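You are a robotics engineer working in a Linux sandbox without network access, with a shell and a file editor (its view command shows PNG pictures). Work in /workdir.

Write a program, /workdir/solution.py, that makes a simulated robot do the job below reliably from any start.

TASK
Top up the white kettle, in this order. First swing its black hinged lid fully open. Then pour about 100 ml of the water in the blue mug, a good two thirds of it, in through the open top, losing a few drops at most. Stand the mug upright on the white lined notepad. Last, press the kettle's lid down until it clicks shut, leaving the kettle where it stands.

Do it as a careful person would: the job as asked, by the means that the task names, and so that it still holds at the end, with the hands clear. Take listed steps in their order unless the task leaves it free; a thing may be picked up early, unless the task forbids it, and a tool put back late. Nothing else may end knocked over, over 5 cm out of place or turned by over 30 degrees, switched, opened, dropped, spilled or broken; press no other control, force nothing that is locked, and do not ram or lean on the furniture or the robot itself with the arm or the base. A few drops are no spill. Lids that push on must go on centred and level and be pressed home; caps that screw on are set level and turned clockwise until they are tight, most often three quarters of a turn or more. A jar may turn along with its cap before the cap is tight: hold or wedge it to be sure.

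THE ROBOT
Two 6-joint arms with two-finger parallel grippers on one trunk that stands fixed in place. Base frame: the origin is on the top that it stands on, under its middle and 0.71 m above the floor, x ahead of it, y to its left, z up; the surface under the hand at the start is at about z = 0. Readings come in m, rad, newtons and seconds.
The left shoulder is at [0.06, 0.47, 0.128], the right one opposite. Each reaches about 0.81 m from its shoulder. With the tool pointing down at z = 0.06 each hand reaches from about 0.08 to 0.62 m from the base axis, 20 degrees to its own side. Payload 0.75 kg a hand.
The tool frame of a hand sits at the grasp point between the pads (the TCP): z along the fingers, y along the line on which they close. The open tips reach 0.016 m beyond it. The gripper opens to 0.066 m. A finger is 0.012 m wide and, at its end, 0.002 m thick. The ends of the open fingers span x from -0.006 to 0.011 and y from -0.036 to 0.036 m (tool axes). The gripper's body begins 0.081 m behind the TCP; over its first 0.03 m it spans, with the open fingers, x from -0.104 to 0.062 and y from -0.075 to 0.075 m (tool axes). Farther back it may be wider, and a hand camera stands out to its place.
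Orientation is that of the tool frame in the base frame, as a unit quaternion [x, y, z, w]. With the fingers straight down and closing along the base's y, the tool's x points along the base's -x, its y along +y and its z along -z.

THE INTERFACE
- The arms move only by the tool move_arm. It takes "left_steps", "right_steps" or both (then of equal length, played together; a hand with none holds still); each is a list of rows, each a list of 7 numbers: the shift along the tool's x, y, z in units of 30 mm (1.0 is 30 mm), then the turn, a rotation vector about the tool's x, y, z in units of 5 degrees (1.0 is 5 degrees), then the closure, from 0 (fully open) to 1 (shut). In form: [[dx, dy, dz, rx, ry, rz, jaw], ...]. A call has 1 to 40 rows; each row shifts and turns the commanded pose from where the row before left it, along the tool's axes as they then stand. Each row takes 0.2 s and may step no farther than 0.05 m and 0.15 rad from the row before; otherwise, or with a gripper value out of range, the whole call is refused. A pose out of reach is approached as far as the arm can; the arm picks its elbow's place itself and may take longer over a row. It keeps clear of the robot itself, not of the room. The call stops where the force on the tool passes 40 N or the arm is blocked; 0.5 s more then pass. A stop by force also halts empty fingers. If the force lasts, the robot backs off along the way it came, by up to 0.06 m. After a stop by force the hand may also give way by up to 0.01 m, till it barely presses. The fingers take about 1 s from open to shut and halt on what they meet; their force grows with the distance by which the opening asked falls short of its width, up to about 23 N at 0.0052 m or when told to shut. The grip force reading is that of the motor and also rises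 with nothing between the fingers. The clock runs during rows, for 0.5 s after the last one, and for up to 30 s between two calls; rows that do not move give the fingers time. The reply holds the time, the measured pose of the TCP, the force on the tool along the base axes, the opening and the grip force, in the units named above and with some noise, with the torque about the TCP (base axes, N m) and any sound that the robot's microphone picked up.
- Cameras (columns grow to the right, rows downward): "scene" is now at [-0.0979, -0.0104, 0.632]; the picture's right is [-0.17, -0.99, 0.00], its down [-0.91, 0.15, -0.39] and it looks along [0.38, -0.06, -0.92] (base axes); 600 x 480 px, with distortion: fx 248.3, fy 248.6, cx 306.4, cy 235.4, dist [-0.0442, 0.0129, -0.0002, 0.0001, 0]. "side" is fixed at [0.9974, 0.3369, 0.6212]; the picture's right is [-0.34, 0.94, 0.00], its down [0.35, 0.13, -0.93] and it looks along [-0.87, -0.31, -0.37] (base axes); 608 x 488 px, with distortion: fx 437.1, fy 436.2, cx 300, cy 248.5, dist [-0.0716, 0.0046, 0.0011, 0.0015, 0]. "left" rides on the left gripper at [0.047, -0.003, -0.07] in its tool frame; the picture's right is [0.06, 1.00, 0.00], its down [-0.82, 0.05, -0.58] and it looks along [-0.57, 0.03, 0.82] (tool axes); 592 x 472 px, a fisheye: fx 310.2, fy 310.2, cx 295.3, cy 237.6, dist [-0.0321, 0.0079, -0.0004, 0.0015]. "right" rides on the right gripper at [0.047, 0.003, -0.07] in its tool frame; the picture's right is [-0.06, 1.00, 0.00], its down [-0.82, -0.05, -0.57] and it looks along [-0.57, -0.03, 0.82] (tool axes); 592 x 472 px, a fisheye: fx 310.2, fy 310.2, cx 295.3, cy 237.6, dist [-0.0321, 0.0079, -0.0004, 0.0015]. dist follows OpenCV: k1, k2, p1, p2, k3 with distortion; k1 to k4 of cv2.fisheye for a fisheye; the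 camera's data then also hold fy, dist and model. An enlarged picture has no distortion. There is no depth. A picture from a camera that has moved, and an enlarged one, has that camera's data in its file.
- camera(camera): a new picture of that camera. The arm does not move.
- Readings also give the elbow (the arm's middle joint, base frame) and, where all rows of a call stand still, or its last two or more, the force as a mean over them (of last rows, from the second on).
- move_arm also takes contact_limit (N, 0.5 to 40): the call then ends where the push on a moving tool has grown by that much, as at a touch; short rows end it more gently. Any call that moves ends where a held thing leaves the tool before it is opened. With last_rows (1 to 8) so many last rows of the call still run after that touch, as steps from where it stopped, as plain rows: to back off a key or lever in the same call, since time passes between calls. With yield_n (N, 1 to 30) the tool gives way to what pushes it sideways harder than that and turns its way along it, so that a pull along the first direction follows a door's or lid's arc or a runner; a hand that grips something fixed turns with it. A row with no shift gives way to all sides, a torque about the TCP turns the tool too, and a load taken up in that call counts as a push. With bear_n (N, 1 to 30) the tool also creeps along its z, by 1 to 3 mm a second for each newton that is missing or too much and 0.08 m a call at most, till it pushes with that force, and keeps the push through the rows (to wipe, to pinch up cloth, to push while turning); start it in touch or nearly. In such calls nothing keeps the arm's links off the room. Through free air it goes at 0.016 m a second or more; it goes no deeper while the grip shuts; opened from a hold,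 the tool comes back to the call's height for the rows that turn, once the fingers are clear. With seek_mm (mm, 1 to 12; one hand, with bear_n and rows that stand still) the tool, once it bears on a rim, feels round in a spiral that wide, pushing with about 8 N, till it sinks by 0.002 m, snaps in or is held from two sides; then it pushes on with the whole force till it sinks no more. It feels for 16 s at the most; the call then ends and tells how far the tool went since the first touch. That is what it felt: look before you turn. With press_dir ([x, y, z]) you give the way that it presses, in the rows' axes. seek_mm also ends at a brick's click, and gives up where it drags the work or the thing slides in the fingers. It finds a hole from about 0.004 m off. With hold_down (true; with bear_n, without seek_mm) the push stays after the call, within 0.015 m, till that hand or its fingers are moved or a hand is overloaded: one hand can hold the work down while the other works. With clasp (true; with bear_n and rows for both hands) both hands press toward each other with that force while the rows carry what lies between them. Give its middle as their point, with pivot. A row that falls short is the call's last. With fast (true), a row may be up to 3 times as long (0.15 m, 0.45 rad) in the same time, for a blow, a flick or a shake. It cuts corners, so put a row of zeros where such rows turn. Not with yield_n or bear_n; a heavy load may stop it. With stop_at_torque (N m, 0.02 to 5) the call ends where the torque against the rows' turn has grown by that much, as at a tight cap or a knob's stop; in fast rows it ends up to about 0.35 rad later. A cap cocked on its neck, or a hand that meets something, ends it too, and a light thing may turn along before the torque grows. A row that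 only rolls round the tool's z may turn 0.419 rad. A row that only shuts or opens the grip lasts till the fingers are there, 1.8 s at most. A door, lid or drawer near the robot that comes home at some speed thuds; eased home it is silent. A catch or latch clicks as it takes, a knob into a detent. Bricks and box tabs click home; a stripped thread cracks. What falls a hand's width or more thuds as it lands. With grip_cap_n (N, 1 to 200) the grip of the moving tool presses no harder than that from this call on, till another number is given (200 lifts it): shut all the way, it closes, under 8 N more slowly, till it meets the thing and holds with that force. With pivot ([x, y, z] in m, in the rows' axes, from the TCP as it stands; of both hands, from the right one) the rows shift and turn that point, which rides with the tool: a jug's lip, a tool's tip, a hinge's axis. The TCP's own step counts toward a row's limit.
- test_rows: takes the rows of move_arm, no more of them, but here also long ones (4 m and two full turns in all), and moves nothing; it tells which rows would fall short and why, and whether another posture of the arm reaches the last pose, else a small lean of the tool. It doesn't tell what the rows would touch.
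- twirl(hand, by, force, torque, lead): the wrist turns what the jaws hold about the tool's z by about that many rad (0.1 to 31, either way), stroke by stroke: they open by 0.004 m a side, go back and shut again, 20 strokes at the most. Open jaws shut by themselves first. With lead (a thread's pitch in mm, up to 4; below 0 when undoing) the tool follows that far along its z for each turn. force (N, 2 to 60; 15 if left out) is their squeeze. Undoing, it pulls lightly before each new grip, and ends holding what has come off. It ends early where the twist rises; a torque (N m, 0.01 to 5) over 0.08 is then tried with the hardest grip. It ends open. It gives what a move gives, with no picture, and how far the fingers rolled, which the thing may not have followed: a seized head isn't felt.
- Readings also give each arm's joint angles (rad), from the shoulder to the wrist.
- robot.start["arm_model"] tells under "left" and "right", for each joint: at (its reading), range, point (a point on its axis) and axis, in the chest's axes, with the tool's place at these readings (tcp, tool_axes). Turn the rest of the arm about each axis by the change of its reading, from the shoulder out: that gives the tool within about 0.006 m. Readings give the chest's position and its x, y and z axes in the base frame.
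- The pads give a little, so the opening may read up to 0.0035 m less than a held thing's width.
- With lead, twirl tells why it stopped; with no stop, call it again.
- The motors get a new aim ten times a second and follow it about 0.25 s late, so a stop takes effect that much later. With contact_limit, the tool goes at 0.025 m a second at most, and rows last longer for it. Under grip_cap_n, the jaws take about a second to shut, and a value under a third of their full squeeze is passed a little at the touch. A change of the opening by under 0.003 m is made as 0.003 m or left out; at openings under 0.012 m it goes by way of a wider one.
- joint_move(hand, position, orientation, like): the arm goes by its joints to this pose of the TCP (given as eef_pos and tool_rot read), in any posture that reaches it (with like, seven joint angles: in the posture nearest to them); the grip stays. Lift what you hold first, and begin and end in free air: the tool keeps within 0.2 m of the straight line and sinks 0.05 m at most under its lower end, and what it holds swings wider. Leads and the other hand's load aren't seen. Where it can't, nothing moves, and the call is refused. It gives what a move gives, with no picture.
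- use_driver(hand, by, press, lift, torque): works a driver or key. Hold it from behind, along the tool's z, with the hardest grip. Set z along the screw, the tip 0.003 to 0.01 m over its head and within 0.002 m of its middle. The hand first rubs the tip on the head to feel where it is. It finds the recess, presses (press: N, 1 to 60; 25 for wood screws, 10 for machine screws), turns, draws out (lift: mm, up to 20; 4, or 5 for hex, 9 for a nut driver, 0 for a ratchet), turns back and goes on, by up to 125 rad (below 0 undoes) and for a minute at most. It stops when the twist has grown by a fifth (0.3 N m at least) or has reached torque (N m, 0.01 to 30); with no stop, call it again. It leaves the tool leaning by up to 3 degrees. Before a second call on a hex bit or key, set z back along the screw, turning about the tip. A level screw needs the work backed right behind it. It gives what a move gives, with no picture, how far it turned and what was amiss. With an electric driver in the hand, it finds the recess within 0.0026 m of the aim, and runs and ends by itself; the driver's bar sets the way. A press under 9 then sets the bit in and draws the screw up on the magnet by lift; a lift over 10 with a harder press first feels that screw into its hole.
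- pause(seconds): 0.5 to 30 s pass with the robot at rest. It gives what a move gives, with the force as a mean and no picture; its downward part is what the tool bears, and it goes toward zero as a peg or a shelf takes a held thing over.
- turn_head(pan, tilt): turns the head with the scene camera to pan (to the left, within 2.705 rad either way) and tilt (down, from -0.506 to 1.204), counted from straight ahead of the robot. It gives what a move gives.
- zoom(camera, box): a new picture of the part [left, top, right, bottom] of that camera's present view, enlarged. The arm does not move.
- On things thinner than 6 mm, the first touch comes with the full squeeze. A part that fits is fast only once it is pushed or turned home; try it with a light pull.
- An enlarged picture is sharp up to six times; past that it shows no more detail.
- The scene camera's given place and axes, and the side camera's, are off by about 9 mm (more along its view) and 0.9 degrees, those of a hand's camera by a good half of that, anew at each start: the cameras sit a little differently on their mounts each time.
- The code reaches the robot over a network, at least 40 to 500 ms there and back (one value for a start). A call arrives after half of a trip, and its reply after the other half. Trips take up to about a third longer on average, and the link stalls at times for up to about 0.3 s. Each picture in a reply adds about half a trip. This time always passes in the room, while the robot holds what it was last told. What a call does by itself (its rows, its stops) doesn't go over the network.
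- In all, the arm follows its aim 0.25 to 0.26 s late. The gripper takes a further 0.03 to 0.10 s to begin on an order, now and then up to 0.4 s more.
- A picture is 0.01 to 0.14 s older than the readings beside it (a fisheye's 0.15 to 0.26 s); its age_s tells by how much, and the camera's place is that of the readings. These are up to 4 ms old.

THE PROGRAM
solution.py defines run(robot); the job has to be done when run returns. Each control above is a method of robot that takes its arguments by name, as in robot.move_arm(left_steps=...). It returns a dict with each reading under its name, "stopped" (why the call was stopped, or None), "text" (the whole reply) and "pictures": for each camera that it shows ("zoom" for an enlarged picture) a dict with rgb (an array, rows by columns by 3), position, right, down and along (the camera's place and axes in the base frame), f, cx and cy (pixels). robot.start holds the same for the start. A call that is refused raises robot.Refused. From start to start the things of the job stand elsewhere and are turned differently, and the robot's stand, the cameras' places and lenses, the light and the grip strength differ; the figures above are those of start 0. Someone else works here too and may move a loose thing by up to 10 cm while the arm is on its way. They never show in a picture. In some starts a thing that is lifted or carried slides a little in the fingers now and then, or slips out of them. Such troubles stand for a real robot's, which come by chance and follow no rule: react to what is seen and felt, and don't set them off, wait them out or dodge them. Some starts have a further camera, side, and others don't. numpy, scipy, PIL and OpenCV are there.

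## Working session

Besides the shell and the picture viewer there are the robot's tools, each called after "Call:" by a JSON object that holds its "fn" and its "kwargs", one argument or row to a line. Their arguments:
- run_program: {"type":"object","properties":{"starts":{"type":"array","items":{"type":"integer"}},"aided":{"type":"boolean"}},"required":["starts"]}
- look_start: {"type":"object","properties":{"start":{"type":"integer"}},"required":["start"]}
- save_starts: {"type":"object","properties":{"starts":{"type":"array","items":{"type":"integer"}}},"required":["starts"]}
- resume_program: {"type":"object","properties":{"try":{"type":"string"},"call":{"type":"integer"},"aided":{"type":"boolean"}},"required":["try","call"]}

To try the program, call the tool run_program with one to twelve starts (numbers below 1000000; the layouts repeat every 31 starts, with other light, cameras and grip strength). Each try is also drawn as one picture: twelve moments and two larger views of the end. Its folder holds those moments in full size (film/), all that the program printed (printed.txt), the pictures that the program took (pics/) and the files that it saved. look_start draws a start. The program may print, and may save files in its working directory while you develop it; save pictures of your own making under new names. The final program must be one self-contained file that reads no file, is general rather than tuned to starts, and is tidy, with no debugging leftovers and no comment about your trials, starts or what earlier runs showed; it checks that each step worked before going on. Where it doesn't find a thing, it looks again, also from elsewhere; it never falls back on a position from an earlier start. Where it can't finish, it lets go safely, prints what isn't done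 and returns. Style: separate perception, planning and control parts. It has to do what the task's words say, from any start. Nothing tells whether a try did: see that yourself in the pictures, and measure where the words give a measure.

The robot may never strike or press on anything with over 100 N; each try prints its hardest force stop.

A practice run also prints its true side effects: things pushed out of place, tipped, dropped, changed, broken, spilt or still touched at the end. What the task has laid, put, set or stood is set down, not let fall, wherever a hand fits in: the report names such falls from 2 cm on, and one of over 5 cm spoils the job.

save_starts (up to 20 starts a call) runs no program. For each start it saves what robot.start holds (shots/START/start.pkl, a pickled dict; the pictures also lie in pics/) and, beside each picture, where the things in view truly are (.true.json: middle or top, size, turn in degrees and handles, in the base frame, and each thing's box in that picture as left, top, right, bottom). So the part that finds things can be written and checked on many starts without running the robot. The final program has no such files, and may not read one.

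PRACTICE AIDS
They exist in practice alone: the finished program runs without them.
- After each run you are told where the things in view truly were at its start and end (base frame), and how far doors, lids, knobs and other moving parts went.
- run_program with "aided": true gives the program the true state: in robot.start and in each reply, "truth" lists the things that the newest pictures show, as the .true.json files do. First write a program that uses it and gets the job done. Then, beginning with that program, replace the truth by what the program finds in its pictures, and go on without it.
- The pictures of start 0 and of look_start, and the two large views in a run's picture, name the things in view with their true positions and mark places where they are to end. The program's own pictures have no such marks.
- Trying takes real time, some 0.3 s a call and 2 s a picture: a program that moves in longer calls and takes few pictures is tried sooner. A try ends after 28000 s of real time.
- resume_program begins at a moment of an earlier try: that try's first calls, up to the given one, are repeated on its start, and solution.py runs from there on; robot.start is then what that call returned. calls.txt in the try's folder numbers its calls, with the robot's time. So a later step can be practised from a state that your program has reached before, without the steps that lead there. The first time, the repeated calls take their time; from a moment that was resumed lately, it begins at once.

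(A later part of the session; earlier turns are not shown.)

```bash
cd /workdir; cat src/e_room.py exp/lib3.py exp/shapes0.py
```

```text
# =====================================================================================
# Planning: the room's obstacles, and routes between them
# =====================================================================================

CLUTTER_TOP = 0.075  # small things on the table are lower than this


class Room:
    """What an arm has to keep clear of. A thing that is None is left out."""

    def __init__(self, kettle=None, lid=None, mug=None, other=None, floor=CLUTTER_TOP):
        self.kettle, self.lid, self.mug, self.other, self.floor = kettle, lid, mug, other, floor

    def without(self, *names):
        return Room(**{**vars(self), **dict.fromkeys(names)})

    def gaps(self, p):
        """The signed distances of points from the nearest obstacle."""
        found = [from_robot(p), corner(0.68 - p[..., 0], p[..., 2] - 0.24)]
        if self.floor is not None:
            found.append(p[..., 2] - self.floor)
        if self.kettle is not None:
            local = carry(inverse(self.kettle), p)
            found += [from_kettle_body(local), from_kettle_handle(local)]
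            if self.lid is not None:
                found.append(from_lid(carry(inverse(lid_at(self.lid)), local)))
        if self.mug is not None:
            found.append(from_mug(carry(inverse(self.mug), p)))
        if self.other is not None:
            found += [from_rod(p, a, b) - radius for a, b, radius in self.other]
        return np.min(found, 0)

    def clearance(self, spheres):
        return (self.gaps(spheres[..., :3]) - spheres[..., 3]).min(-1)


def rods_of(hand, joints):
    """A coarse hull of an arm at rest."""
    upper, fore, tool = links(hand, joints)
    return [(fore[:3, 3], carry(tool, -HAND * Z), 0.05), (carry(tool, -0.14 * Z), carry(tool, -0.08 * Z), 0.125)]


def between(waypoints, count):
    """Evenly spaced steps along each leg of paths (the last axis but one)."""
    share = np.linspace(0, 1, count + 1)[1:, None]
    legs = waypoints[..., :-1, None, :] + share * np.diff(waypoints, axis=-2)[..., None, :]
    return np.concatenate([waypoints[..., :1, :], legs.reshape(legs.shape[:-3] + (-1, legs.shape[-1]))], -2)


def plan_route(hand, start, goal, room, tool_balls, max_tilt=np.pi):
    """Joint waypoints from start to goal that keep well clear of the room, or None.

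    Near its ends a route may be as tight as they are. max_tilt bounds the tool's angle from plumb."""
    rng = np.random.default_rng(0)
    ends = np.array([start, goal])
    tight = np.minimum(room.clearance(arm_balls(hand, ends, tool_balls)) - 0.004, 0.035)
    least_freedom = min(0.0, freedom(ends).min() - 0.02)
    max_tilt = max(max_tilt, np.pi - tilt_of(tool_at(hand, ends)).min() + 0.02)

    def passable(routes, count):
        joints = between(routes, count)
        tool = tool_at(hand, joints)
        away = np.linalg.norm(tool[..., None, :3, 3] - tool_at(hand, ends)[:, :3, 3], axis=-1)
        needed = np.minimum((tight + 0.2 * away).min(-1), 0.035)
        clear = room.clearance(arm_balls(hand, joints, tool_balls)) >= needed
        return (clear & (freedom(joints) >= least_freedom) & (np.pi - tilt_of(tool) <= max_tilt)).all(-1)

    if passable(ends, 40):
        return ends
    for vias in (1, 2, 2, 3, 3, 3):
        share = np.sort(rng.uniform(-0.3, 1.3, (200, vias, 1)).clip(0, 1), 1)
        tools = tool_at(hand, start + share * (goal - start))
        shifts = rng.normal(size=(200, vias, 3)) * 0.07 + 0.06 * Z + 0.15 * (SHOULDER[hand] - tools[..., :3, 3]) * [1, 1, 0]
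        routes = np.concatenate([np.tile(start, (200, 1, 1)), joints_for(hand, pose(shifts) @ tools), np.tile(goal, (200, 1, 1))], 1)
        routes = routes[passable(routes, 6)]
        lengths = np.linalg.norm(np.diff(routes, axis=1) * [1, 1, 1, 0.4, 0.4, 0.3], axis=-1).sum(1)
        for route in routes[np.argsort(lengths)[:20]]:
            if passable(route, 30):
                return route
    return None
import pickle,json
LOG=[]
def fmt(d): return np.round(np.r_[d[:3]*1000,np.degrees(d[3:])],1)
np.set_printoptions(suppress=True,linewidth=200,precision=4)
def frame(p,z,y):
    z=unit(z); y=unit(y-z*(y@z)); T=np.eye(4); T[:3,:3]=np.stack([np.cross(y,z),y,z],1); T[:3,3]=p; return T
class Arm:
    def __init__(s,robot,h,st):
        s.robot=robot;s.h=h;s.read(robot.start);s.aim=s.q;s.jaw=0.
        v=View(st['pictures'][h]); s.nominal=inverse(pose(st[h+'_eef_pos'],Rotation.from_quat(st[h+'_tool_rot']).as_rotvec()))@v.pose; v.pose=s.nominal
        F=fit_shape(v,finger_edges(0.066),np.eye(4),[0.004]*3+[0.006]*3); print('cal',fmt(difference(np.eye(4),F.pose)),F.share); s.mount=inverse(F.pose)@s.nominal
    def read(s,r): s.r=r; s.tool=pose(r[s.h+'_eef_pos'],Rotation.from_quat(r[s.h+'_tool_rot']).as_rotvec()); s.q=joints_for(s.h,s.tool)
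    def go(s,way,step=0.03,turn=0.12,jaw=None,tag='',**kw):
        if jaw is not None: s.jaw=jaw
        q=between(np.r_[[s.aim],np.reshape(way,(-1,6))],20); T=tool_at(s.h,q); D=inverse(T[:-1])@T[1:]
        c=np.r_[0,np.cumsum(np.maximum(np.linalg.norm(D[:,:3,3],axis=1)/step,Rotation.from_matrix(D[:,:3,:3]).magnitude()/turn)+1e-9)]
        n=max(1,int(np.ceil(c[-1]))); u=np.linspace(0,c[-1],n+1); q=np.stack([np.interp(u,c,k) for k in q.T],1); T=tool_at(s.h,q); D=inverse(T[:-1])@T[1:]
        rows=np.c_[D[:,:3,3]/0.03,Rotation.from_matrix(D[:,:3,:3]).as_rotvec()/(5*DEG),np.full(n,s.jaw)].tolist()
        for i in range(0,n,40):
            q0=s.q; s.read(s.robot.move_arm(**{s.h+'_steps':rows[i:i+40]},**kw)); s.aim=q[min(i+40,n)]
            LOG.append(('move',dict(h=s.h,aims=q[i:i+41],q0=q0,q=s.q,tag=tag,F=s.r[s.h+'_contact_force'],gap=s.r[s.h+'_finger_gap'])))
            if s.r['stopped']: print('STOP',s.r['stopped']); s.aim=s.q; break
    def rel(s,T,**kw): s.go(s.aim+joints_for(s.h,T)-s.q,**kw)
    def settle(s,T,n=3):
        for i in range(n):
            if distance(s.tool,T)[0]<0.0012: break
            s.rel(T,tag='settle')
    def route(s,T,room,tb,tilt=np.pi,**kw):
        w=plan_route(s.h,s.q,joints_for(s.h,T),room,tb,tilt)
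        if w is None: print('no route'); return False
        s.go(w[1:],**kw); return True
    def grip(s,jaw,**kw): s.go(s.aim,jaw=jaw,**kw); s.go(s.aim,**kw)
    def look(s,box=None):
        r=s.robot.camera(camera=s.h) if box is None else s.robot.zoom(camera=s.h,box=box)
        p=r['pictures'][s.h if box is None else 'zoom']
        v=View(p); v.tool=v.pose@inverse(s.nominal); v.pose=v.tool@s.mount; v.truth={t['name']:t for t in r['truth']}
        LOG.append(('look',dict(h=s.h,pic=p,truth=v.truth,pose=v.pose,tool=v.tool,q=s.q))); return v
def zoom(robot,st,cam,p,size):
    v=View(st['pictures'][cam]); u=v.project(p); h=0.5*size*v.focal[0]/((p-v.eye)@v.pose[:3,2])
    r=robot.zoom(camera=cam,box=[float(max(0,u[0]-1.25*h)),float(max(0,u[1]-h)),float(min(v.size[0],u[0]+1.25*h)),float(min(v.size[1],u[1]+h))])
    v=View(r['pictures']['zoom']); v.truth={t['name']:t for t in r['truth']}; LOG.append((cam,dict(pic=r['pictures']['zoom'],truth=v.truth))); return v
def mug_truth(t):
    a=np.radians(t['yaw']); c=np.array(t['centre'])-0.019*heading(a); return pose([c[0],c[1],0],Z*a)
def kettle_truth(T):
    L=T['kettle lid']; a=np.arctan2(*(np.array(T['kettle']['handles'][0])-L['handles'][0])[1::-1]); 
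    c=(np.array(L['centre'])+np.array(L['pivot'])-0.0585*heading(a)+np.array(T['kettle']['centre'])-0.028*heading(a))/3
    return pose([c[0],c[1],0],Z*a)
def rim(phi,flip,depth=0.033):
    r=heading(phi); tip=r*0.0365+Z*(0.095-depth)
    return frame(tip,-Z,r*flip)@pose([-0.005,0,-0.016])
def run(robot):
    try: main(robot)
    finally: pickle.dump(LOG,open('log.pkl','wb'))
HANDLE=np.array([(0.043,0.0785),(0.050,0.081),(0.057,0.080),(0.064,0.075),(0.069,0.067),(0.071,0.058),(0.070,0.049),(0.066,0.040),(0.060,0.032),(0.052,0.025),(0.044,0.021)])
def mug_edges(eye):
    e=Edges(eye); near=bearing(eye); rho=np.hypot(*eye[:2])
    if eye[2]>0.097: e.add_arc(BLUE,0.0374,0.0949,np.linspace(0,2*np.pi,60,endpoint=False),side=(-1,0))
    else: e.add_arc(BLUE,0.037,0.093,near+np.linspace(-1,1,25),side=(0,1),tube=0.002)
    if rho>0.045:
        z=np.linspace(0.012,0.088,16); side=heading(near+np.pi/2)
        for s in (1,-1): e.add(BLUE,z[:,None]*Z,Z,s*side,0.0369+0.023*z)
        half=np.arccos(0.037/rho)*0.8
        e.add_arc(BLUE,0.034,0.006,near+np.linspace(-half,half,20),side=(1,-1),tube=0.003)
    c=np.insert(HANDLE,1,0,1); t=np.gradient(c,axis=0); n=np.cross(unit(t),Y)
    across=unit(np.cross(t,eye-c)); r=np.hypot(0.0072*across[:,1],0.0048*(across*n).sum(1))
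    for s in (1,-1): e.add(BLUE,c,t,s*across,r,keep=lambda p:e.misses(p,0.041,0,0.095))
    return e
def finger_edges(gap):
    lines=[((0.0095,0.002,0.016),(0.0157,0.0154,-0.015),14,X+Z),((0,0,0.016),(-0.0171,0.0047,-0.03),16,-Y),((0.011,0,0.016),(0,0,0.016),4,-Y)]
    def shape(eye):
        e=Edges(eye)
        for m in np.array([[1,1,1],[1,-1,1.]]):
            for a,b,n,side in lines:
                e.add(DARK,(np.linspace(a,b,n+2)[1:-1]+Y*gap/2)*m,np.subtract(b,a)*m,side*m)
        return e
    return shape
```

```bash
cd /workdir; cat exp/kfit2.py exp/e5.py exp/e6.py dev.py summ.py tile.py
```

```text
for f in 'src/a_geometry.py src/b_kinematics.py src/b_solids.py src/c_camera.py exp/shapes0.py dev.py'.split(): exec(open(f).read())
from scipy.optimize import least_squares
P0={'lr': 0.0555, 'lz': 0.1983, 'lt': 0.0025, 'lx': -0.0432, 'd1': 0.2055, 'd2': 0.208, 'orr': 0.0547, 'oz': 0.1953, 'sp': 0.0202, 'sw': 0.2873, 'se': 1.531, 'hx': 0.1198, 'hx2': 0.1245, 'ht': 0.1792, 'hb': 0.0424, 'hc': 0.0267, 'hc2': 0.0341, 'hr': 0.0113, 'hw': 0.0112, 'hr2': 0.0103, 'hw2': 0.0104, 'br': 0.075, 'br2': 0.0773, 'bz': 0.0189, 'kx': -0.015, 'kz': 0.2217, 'kr': 0.0078, 'kt': 0.0039, 'pr': 0.0524, 'pz': 0.1937}
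FINGER=np.array([(0,0,0.016),(0.011,0,0.016),(0.0095,0.003,0.016),(0.016,0.017,-0.015),(0.022,0.04,-0.033),(0.03,0.045,-0.05),(0.03,0,-0.05),(-0.03,0,-0.058),(-0.03,0.045,-0.058),(-0.017,0.002,-0.03)])
def hide(v,tool,gap):
    for m in (1,-1):
        P=(FINGER+Y*gap/2)*[1,m,1]; u=v.project(carry(tool,P)); h=cv2.convexHull(np.clip(u,-3000,3000).astype(np.int32)); cv2.fillConvexPoly(v.hidden,h,1); cv2.polylines(v.hidden,[h],True,1,7)
def hcurve(q):
    a=np.linspace(0,np.pi/2,5); c,c2=q['hc'],q['hc2']; x,x2=q['hx'],q['hx2']
    return np.insert(np.r_[np.linspace([0.069,q['ht']],[x-c,q['ht']],3,endpoint=False),np.c_[x-c+c*np.sin(a),q['ht']-c+c*np.cos(a)],np.linspace([x,q['ht']-c],[x2,q['hb']+c2],9)[1:-1],np.c_[x2-c2+c2*np.cos(a),q['hb']+c2-c2*np.sin(a)],[[0.086,q['hb']]]],1,0,1)
class E2(Edges):
    def __init__(s,eye): super().__init__(eye); s.kind=np.zeros(0,int)
    def tag(s,k): s.kind=np.r_[s.kind,np.full(len(s.point)-len(s.kind),k)]
def model(q,eye,ang):
    L=spin(Y,ang,HINGE); e=E2(carry(inverse(L),eye))
    a=2.33; e.add_arc(DARK,q['lr'],q['lz'],np.linspace(-a,a,50),tube=q['lt']); e.tag(0)
    e.add_arc(DARK,0.038,q['d1'],np.linspace(0,2*np.pi,20,endpoint=False),side=(0.2,1)); e.add_arc(DARK,0.018,q['d2'],np.linspace(0,2*np.pi,10,endpoint=False),side=(0.1,1)); e.tag(5)
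    if ang>0.5:
        e.add_arc(DARK,q['pr'],q['pz'],np.linspace(-a,a,24),side=(1,-1)); e.tag(6)
        e.add(DARK,np.linspace([q['lx'],-0.033,0.2],[q['lx'],0.033,0.2],10),Y,-X); e.tag(0)
    e.add_arc(DARK,q['kr'],q['kz'],np.linspace(0,2*np.pi,16,endpoint=False),side=(1,0.5),tube=q['kt'],at=X*q['kx']); e.tag(4)
    e.point=carry(L,e.point); e.normal=e.normal@L[:3,:3].T; e.tangent=e.tangent@L[:3,:3].T; e.eye=eye
    b=np.linspace(0,2*np.pi,64,endpoint=False); g=np.exp(-(np.abs(b-np.pi)/q['sw'])**q['se']); c=heading(b)*(q['orr']+q['sp']*g)[:,None]+Z*q['oz']
    e.add(DARK,c,np.roll(c,-1,0)-np.roll(c,1,0),heading(b)); e.tag(1)
    c=hcurve(q); t=unit(np.gradient(c,axis=0)); ac=unit(np.cross(t,eye-c)); r=np.hypot(np.linspace(q['hw'],q['hw2'],len(c))*ac[:,1],np.linspace(q['hr'],q['hr2'],len(c))*np.hypot(ac[:,0],ac[:,2]))
    for s in(1,-1): e.add(DARK,c,t,s*ac,r)
    e.tag(2)
    b=bearing(eye)+np.linspace(-1.1,1.1,20); e.add_arc(DARK,q['br'],0.001,b,side=(1,-1)); e.add_arc(DARK,q['br2'],q['bz'],b,side=(-1,1)); e.tag(3)
    return e
def visible(e,q,ang):
    Li=inverse(spin(Y,ang,HINGE)); d=unit(e.eye-e.point); s=np.arange(-0.15,0.15,0.002)[:,None,None]
    rim=e.point+np.where(e.kind==2,0.005,0.0025)[:,None]*e.normal; ray=rim+s*d
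    hit=rim+d*((0.195-rim[:,2])/d[:,2])[:,None]
    mouth=((np.hypot(hit[:,0],hit[:,1])<0.054)|(np.hypot(hit[:,0]+0.05,hit[:,1])<0.025))&(d[:,2]>0)
    dark=(from_lid(carry(Li,ray))<0).any(0)|(from_kettle_handle(ray)<0).any(0)|(mouth&(e.kind!=1))
    front=e.point+np.arange(0.008,0.2,0.003)[:,None,None]*d
    ok=~dark&~(from_kettle_body(front)<-0.002).any(0)
    ok&=~((e.kind==1)&((d[:,2]<0.3)|((e.point[:,0]>-0.046)&(ang<0.5))))&~((e.kind==3)&(d[:,2]>0.93))
    return ok
def shape_for(q,ang):
    def sh(eye):
        e=model(q,eye,ang); k=visible(e,q,ang); e.point,e.tangent,e.normal,e.channel=e.point[k],e.tangent[k],e.normal[k],e.channel[k]; return e
    return sh
if __name__=='__main__':
    q=dict(P0); V=[]
    for g,run in enumerate(['013_start0','013_start7']):
        L=pickle.load(open(f'runs/{run}/log.pkl','rb')); gap=0.066
        for i,(k,r) in enumerate(L):
            if k=='move' and r['h']=='left': gap=r['gap']
            if k=='look' and r['h']=='left' and gap>0.06:
                v=View(r['pic']); v.pose=r['pose']; hide(v,r['tool'],gap); v.g=g; v.q=joints_for('left',r['tool']); v.mount=inverse(r['tool'])@r['pose']; v.ang=r['truth']['kettle lid']['now']*DEG; v.o=int(v.ang>1)
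                T=r['truth']; k=T['kettle']; a=np.arctan2(*(np.array(k['handles'][0])-k['centre'])[1::-1]); a=(a+k['yaw']*DEG)/2; c=np.array(k['centre'])-0.028*heading(a); v.K=pose([c[0],c[1],0],Z*a); V.append(v)
    K0={(v.g,v.o):v.K for v in V}
    names=list(q); n=len(names); x0=np.array([q[k] for k in names]); sig=np.array([0.1 if k=='sw' else 0.3 if k=='se' else 0.003 for k in names])
    NG=6+6+2+6; sg=np.tile(np.r_[[0.03]*6,[0.001]*3,[0.006]*3,0.012,0.012,[0.0006,0.0006,0.006]*2],2)
    def setup(v,x):
        y=x[n+NG*v.g:][:NG]; v.pose=pose([y[12],y[13],0])@tool_at('left',v.q+y[:6])@pose(y[6:9],y[9:12])@v.mount; k=y[14+3*v.o:][:3]
        return nudged(K0[v.g,v.o],[k[0],k[1],0,0,0,k[2]])
    x=np.r_[x0,np.zeros(2*NG)]; X0=x.copy(); S=np.r_[sig,sg]
    # first: free fits
    rel=[]
    for v in V:
        K=setup(v,x); F=fit_shape(v,shape_for(q,v.ang),K,[0.012]*3+[0.04]*3); rel.append((inverse(v.pose)@F.pose,F)); print(v.g,v.o,fmt(difference(K,F.pose)),round(F.share,2),F.count)
    pts=np.array([[0,0,0.2],[0.12,0,0.15],[0,0,0.05],[0,0.06,0.2]])
    def r1(y):
        x[n:]=y; return np.r_[np.concatenate([(carry(setup(v,x),pts)-carry(v.pose@R,pts)).ravel()/0.003*(F.count>35) for v,(R,F) in zip(V,rel)]),y/sg]
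    x[n:]=least_squares(r1,x[n:].copy(),loss='cauchy',x_scale=sg).x
    for span in (10,7,5,4,3,3):
        obs=[]; q=dict(zip(names,x))
        for v in V:
            T=setup(v,x); e=model(q,carry(inverse(T),v.eye),v.ang); px,ac,f,ok=locate_edges(v,e,T,span); obs.append((px+ac*f[:,None],ac,ok&visible(e,q,v.ang)))
        def res(x):
            qq=dict(zip(names,x)); r=[]
            for v,o in zip(V,obs):
                T=setup(v,x); e=model(qq,carry(inverse(T),v.eye),v.ang); r.append(((v.project(carry(T,e.point))-o[0])*o[1]).sum(1)*o[2])
            return np.r_[np.concatenate(r),(x-X0)/S]
        o=least_squares(res,x,loss='cauchy',f_scale=max(0.6,span/5),x_scale=S,max_nfev=4); x=o.x; r=o.fun[:-len(x)]; print(span,np.median(np.abs(r[r!=0])))
    q=dict(zip(names,x)); print({k:round(float(v),4) for k,v in q.items()})
    for g in (0,1): y=x[n+NG*g:][:NG]; print('off',np.round(y[:6]/DEG,2),'mount',fmt(y[6:12]),'base',np.round(y[12:14]*1000,1),np.round(y[14:]*1000,1))
    Ts=[setup(v,x) for v in V]; pickle.dump([(v.rgb,v.pose,v.focal,v.centre,v.dist,v.fisheye,v.hidden,v.ang,T) for v,T in zip(V,Ts)],open('exp/kviews.pkl','wb'))
    ims=[]
    for v,T in list(zip(V,Ts))[:18]:
        im=draw(v,[(shape_for(q,v.ang),T)]); im[v.hidden>0,2]+=30; ims.append(im)
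    grid([ims[i] for i in (0,1,3,4,6,8,9,10,13,14,15,17)],4,490,aspect=1)
def rim(phi,depth,flip):
    r=heading(phi); tip=r*0.0365+Z*(0.095-depth)
    return frame(tip,-Z,r*flip)@pose([-0.005,0,-0.016])
def pour_pose(K,delta,lam,th,back=0.022):
    h=np.interp(th,np.radians([0,35,55,75]),[0.12,0.075,0.04,0.028])
    lip=K+Z*(0.196+h)-back*heading(delta)
    return pose(lip)@spin(np.cross(Z,heading(delta)),th)@spin(Z,delta-lam)@pose(-0.039*heading(lam)-Z*0.095)
def main(robot):
    st=pickle.load(open('/workdir/shots/18/start.pkl','rb'))
    a=Arm(robot,'right',st)
    def mug_now(cam='side'):
        v=zoom(robot,st,cam,a.read[:3,3]-Z*0.04,0.25); m=v.truth['mug']; print('      mug',m); return m
    m={'centre':[0.101,-0.148,0.048],'yaw':-124}
    M=mug_truth(m); y=m['yaw']*DEG; K=np.array([0.294,-0.059,0]); delta=200*DEG
    phi=20*DEG-y; lam=phi+np.pi; print('lam',wrap(lam)/DEG)
    G=min([rim(phi,0.033,1),rim(phi,0.033,-1)],key=lambda G:(M@G)[1,0])
    for th in (0,35,55,75): print(th,ik('right',pour_pose(K,delta,lam,th*DEG)@G))
    zoom(robot,st,'scene',M[:3,3]+Z*0.06,0.14)
    back=pose([0,0,-0.07]); a.jump(pose(Z*0.03)@M@G@back); a.to(M@G@back,jaw=0.4)
    for b in (back,pose([0,0,-0.035])):
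        v=a.look(); F=fit_shape(v,mug_edges,M,[0.012]*3+[0.06,0.06,0.01]); print('   fit',fmt(difference(M,F.pose)),round(F.share,2),F.count); M=F.pose
        a.rel(M@G@pose([0,0,-0.035]) if b is back else M@G,step=0.01)
    a.settle(M@G); a.show('at'); a.grip(1,grip_cap_n=200); a.show('grip'); v=a.look()
    a.to(pose(Z*0.035)@a.cmd,step=0.01); a.show('lift'); v=a.look()
    a.to(pose(Z*0.23)@a.cmd,step=0.02); a.show('up')
    P=lambda th:pour_pose(K,delta,lam,th*DEG)@G
    S=pose([0,-0.14,0]); a.to(pose([0.15,-0.25,0.3]-a.cmd[:3,3])@a.cmd,step=0.02); a.to(S@P(0),step=0.02,turn=0.06); a.path([S@P(t) for t in range(5,36,5)]+[P(35),P(40)],step=0.015,turn=0.06); a.settle(P(40)); a.show('pre'); a.look(); mug_now(); mug_now('scene')
    last=40
    for th in (48,54,58,62,66,70):
        off=difference(a.read,a.cmd); a.path([nudged(P(t),off) for t in np.arange(last+1,th+.1,1)]); last=th
        a.look(); a.show(str(th)); print('   read tilt',tilt_of(a.read@inverse(G))/DEG); mug_now()
    mug_now('scene')
    a.path([nudged(P(t),off) for t in np.arange(last-5,34,-5)]+[S@P(35),S@P(0)],step=0.015); a.look(); mug_now('scene')
    pad=pose([0.367,-0.27,0.01])@spin(Z,delta-lam)
    a.to(pose(Z*0.2)@pad@G,step=0.02); a.to(pose(Z*0.04)@pad@G,step=0.02); a.look(); a.show('over'); mug_now()
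    for i in range(8):
        a.to(pose(-Z*0.007)@a.cmd,step=0.004); a.show('down')
    mug_now(); a.grip(0.4); a.to(a.cmd@back); a.look(); a.to(pose([0,-0.15,0.1])@a.cmd); zoom(robot,st,'scene',pad[:3,3]+Z*0.06,0.14)
def look_pose(a,target,az,el,dist,room):
    eye=target+dist*(heading(az)*np.cos(el)+Z*np.sin(el)); best=None
    for roll in np.arange(0,360,20)*DEG:
        C=frame(eye,target-eye,np.cross(Z,heading(az)))@spin(Z,roll)@spin(X,-12*DEG); T=C@inverse(a.mount); q=joints_for(a.h,T)
        sc=min(freedom(q)*0.2,room.clearance(arm_balls(a.h,q,finger_balls(0.066)))-0.02)
        if sc>0 and (best is None or sc>best[0]): best=(sc,T)
def main(robot):
    st=robot.start; rng=np.random.default_rng(1)
    T={t['name']:t for t in st['truth']}; K=kettle_truth(T); M=mug_truth(T['mug']); yaw=bearing(K[:3,0])
    A={h:Arm(robot,h,st) for h in HANDS}; a=A['left']; fb=finger_balls(0.066); home=a.tool
    room=Room(K,0,M,rods_of('right',A['right'].q))
    zoom(robot,st,'scene',carry(K,Z*0.13),0.3); zoom(robot,st,'side',carry(K,Z*0.13),0.3)
    def survey(views):
        for az,el in views:
            P=look_pose(a,carry(K,[0.02,0,0.17]),yaw+az*DEG,el*DEG,0.27,room)
            if P is not None and a.route(P,room,fb): a.look([130,10,460,275]); print('looked',az,el)
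    survey([(0,85),(0,45),(0,10),(-45,20),(-80,8),(-70,50),(70,8),(50,40)])
    knob=carry(K,KNOB); ax=K[:3,1]
    T0=spin(ax,20*DEG,knob)@frame(knob+Z*0.007,-Z,-ax)
    a.route(T0@pose([0,0,-0.09]),room,fb); v=a.look()
    exec(open('/workdir/exp/kfit.py').read().split("if __name__")[0].split('\n',1)[1],globals())
    def sh(eye):
        e=model(P0,eye,0); k=visible(e,P0,0)&(e.kind!=1); e.point,e.tangent,e.normal,e.channel=e.point[k],e.tangent[k],e.normal[k],e.channel[k]; return e
    F=fit_shape(v,sh,K,[0.012]*3+[0.04]*3); print('fit',fmt(difference(K,F.pose)),F.share); K1=F.pose
    knob=carry(K1,KNOB); ax=K1[:3,1]; T0=spin(ax,20*DEG,knob)@frame(knob+Z*0.007,-K1[:3,2],-ax); piv=carry(K1,HINGE)
    def at(t): k=carry(spin(ax,t*DEG,piv),knob); return pose(k-knob)@spin(ax,0.4*t*DEG,knob)@T0
    a.rel(T0@pose([0,0,-0.03]),jaw=0.4); a.rel(T0,step=0.01); a.settle(T0); a.look(); a.grip(1,grip_cap_n=12); print('gap',a.r['left_finger_gap'])
    for t in np.linspace(0,82,11)[1:]: a.rel(at(t),step=0.004,turn=0.03,tag='swing'); print(t,fmt(difference(at(t),a.tool)),a.r['left_contact_force'])
    a.grip(0.4); a.look(); a.rel(a.tool@pose([0,0,-0.08]),step=0.015); a.go(a.aim,jaw=0); a.look(); room.lid=LID_OPEN
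    survey([(0,45),(0,10),(-45,20),(-80,8),(-70,50),(-90,85),(70,8),(50,40)])
    a.route(home,room,fb); zoom(robot,st,'scene',carry(K,Z*0.15),0.33); zoom(robot,st,'side',carry(K,Z*0.15),0.33)
    a=A['right']; room.other=rods_of('left',A['left'].q)
    G=max([rim(p*DEG,f) for p in range(60,301,30) for f in(1,-1)],key=lambda G:min(room.without('mug','floor').clearance(arm_balls('right',joints_for('right',M@G),fb)),0.04)-0.01*abs(joints_for('right',M@G)[5]))
    back=pose([0,0,-0.07]); a.route(M@G@back,room,fb,jaw=0.4)
    for b in (back,pose([0,0,-0.035])):
        v=a.look(); F=fit_shape(v,mug_edges,M,[0.012]*3+[0.06,0.06,0.03]); print('   fit',fmt(difference(M,F.pose)),round(F.share,2),F.count); M=F.pose
        a.rel(M@G@pose([0,0,-0.035]) if b is back else M@G,step=0.01)
    a.settle(M@G); a.grip(1,grip_cap_n=200); a.look(); a.rel(pose(Z*0.12)@a.tool,step=0.01); a.look()
    room.mug=None; tb=np.r_[finger_balls(0.004),carry_balls(inverse(G),np.r_[MUG_BALLS,MUG_HANDLE_BALLS])]; n=0; LOG.append(('grasp',G))
    while n<26:
        P=pose(rng.uniform([0.08,-0.35,0.15],[0.45,0.0,0.3]))@spin(heading(rng.uniform(0,7)),rng.choice([0,0.3,0.6]))@spin(Z,rng.uniform(0,7))@G; q=joints_for('right',P)
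        if freedom(q)<0.05 or abs(q[5]-a.q[5])>1.8 or room.clearance(arm_balls('right',q,tb))<0.04: continue
        if a.route(P,room,tb,36*DEG,step=0.02,turn=0.08,tag='carry'):
            n+=1; v=a.look()
import json,pickle,glob,os,sys,time
def pic(path):
    p=json.load(open(path[:-4]+'.json')); p['rgb']=cv2.imread(path)[...,::-1].copy(); return p
def draw(v,items,scale=1,gamma=0.7,text=None):
    im=(255*(v.rgb[...,::-1]/255.)**gamma).astype(np.uint8); im=cv2.resize(im,None,fx=scale,fy=scale,interpolation=cv2.INTER_CUBIC)
    for i,P in enumerate(items):
        if isinstance(P,tuple): P=carry(P[1],edges_for(v,*P).point)
        uv=v.project(P) if np.shape(P)[-1]==3 else P
        for u in (np.reshape(uv,(-1,2))+0.5)*scale-0.5:
            if np.all(np.abs(u)<5000): cv2.circle(im,(int(u[0]*16),int(u[1]*16)),18,[(0,255,255),(0,0,255),(0,255,0),(255,0,255),(255,255,0)][i%5],-1,cv2.LINE_AA,4)
    if text: cv2.putText(im,text,(5,22),0,0.7,(0,255,0),2)
    return im
def grid(ims,cols=3,w=600,out='view/t.png',aspect=0.8):
    h=int(w*aspect); o=[]
    for im in ims:
        s=min(w/im.shape[1],h/im.shape[0]); im=cv2.resize(im,None,fx=s,fy=s,interpolation=cv2.INTER_AREA); c=np.zeros((h,w,3),np.uint8); c[:im.shape[0],:im.shape[1]]=im[:h,:w]; o.append(c)
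    while len(o)%cols: o.append(0*o[0])
    cv2.imwrite(out,np.vstack([np.hstack(o[i:i+cols]) for i in range(0,len(o),cols)]))
def mug_truth(t):
    a=np.radians(t['yaw']); c=np.array(t['centre'])-0.019*heading(a); return pose([c[0],c[1],0],Z*a)
def kettle_truth(T):
    L=T['kettle lid']; a=np.arctan2(*(np.array(T['kettle']['handles'][0])-L['handles'][0])[1::-1]); 
    c=(np.array(L['centre'])+np.array(L['pivot'])-0.0585*heading(a)+np.array(T['kettle']['centre'])-0.028*heading(a))/3
    return pose([c[0],c[1],0],Z*a)
def pad_truth(t): return pose([t['centre'][0],t['centre'][1],0],Z*np.radians(t['yaw']))
def shot_truth(s):
    T={}
    for f in glob.glob(f'shots/{s}/pics/*.true.json'):
        for t in json.load(open(f))['things']: T.setdefault(t['name'],t)
    return T
def fmt(d): return np.round(np.r_[d[:3]*1000,np.degrees(d[3:])],1)
np.set_printoptions(suppress=True,linewidth=200)
import json,glob,os,pickle
import numpy as np
for s in sorted(map(int,os.listdir('shots'))):
    T={}
    for f in glob.glob(f'shots/{s}/pics/*.true.json'):
        for t in json.load(open(f))['things']: T.setdefault(t['name'],t)
    st=pickle.load(open(f'shots/{s}/start.pkl','rb'))
    k=T['kettle'];l=T['kettle lid'];m=T['mug'];p=T.get('scribble pad')
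    print(s,list(st['pictures']),st['head pan, tilt'],st['left_eef_pos'],st['right_eef_pos'])
    print('   K',k['centre'],k['size'],k['yaw'],k['handles'],'L',l['centre'],l['handles'],l['pivot'],l['axis'],l['shut_open'],l['now'])
    print('   M',m['centre'],m['size'],m['yaw'],m['handles'],'P',p['centre'],p['size'],p['yaw'])
import cv2,sys,numpy as np,os
def tile(files,out,cols=3,w=600,h=480,gamma=0.75):
    ims=[]
    for f in files:
        im=cv2.imread(f) if isinstance(f,str) else f
        s=min(w/im.shape[1],h/im.shape[0]); im=cv2.resize(im,None,fx=s,fy=s,interpolation=cv2.INTER_AREA if s<1 else cv2.INTER_CUBIC)
        im=(255*(im/255.)**gamma).astype(np.uint8)
        c=np.zeros((h,w,3),np.uint8); c[:im.shape[0],:im.shape[1]]=im[:h,:w]
        if isinstance(f,str): cv2.putText(c,os.path.basename(f)[:-4],(5,16),0,0.5,(0,255,255),1)
        ims.append(c)
    while len(ims)%cols: ims.append(np.zeros_like(ims[0]))
    cv2.imwrite(out,np.vstack([np.hstack(ims[i:i+cols]) for i in range(0,len(ims),cols)]))
if __name__=='__main__':
    cols=int(sys.argv[1]); w=int(sys.argv[2])
    tile(sys.argv[3:],'view/t.png',cols,w,int(w*0.8))
```

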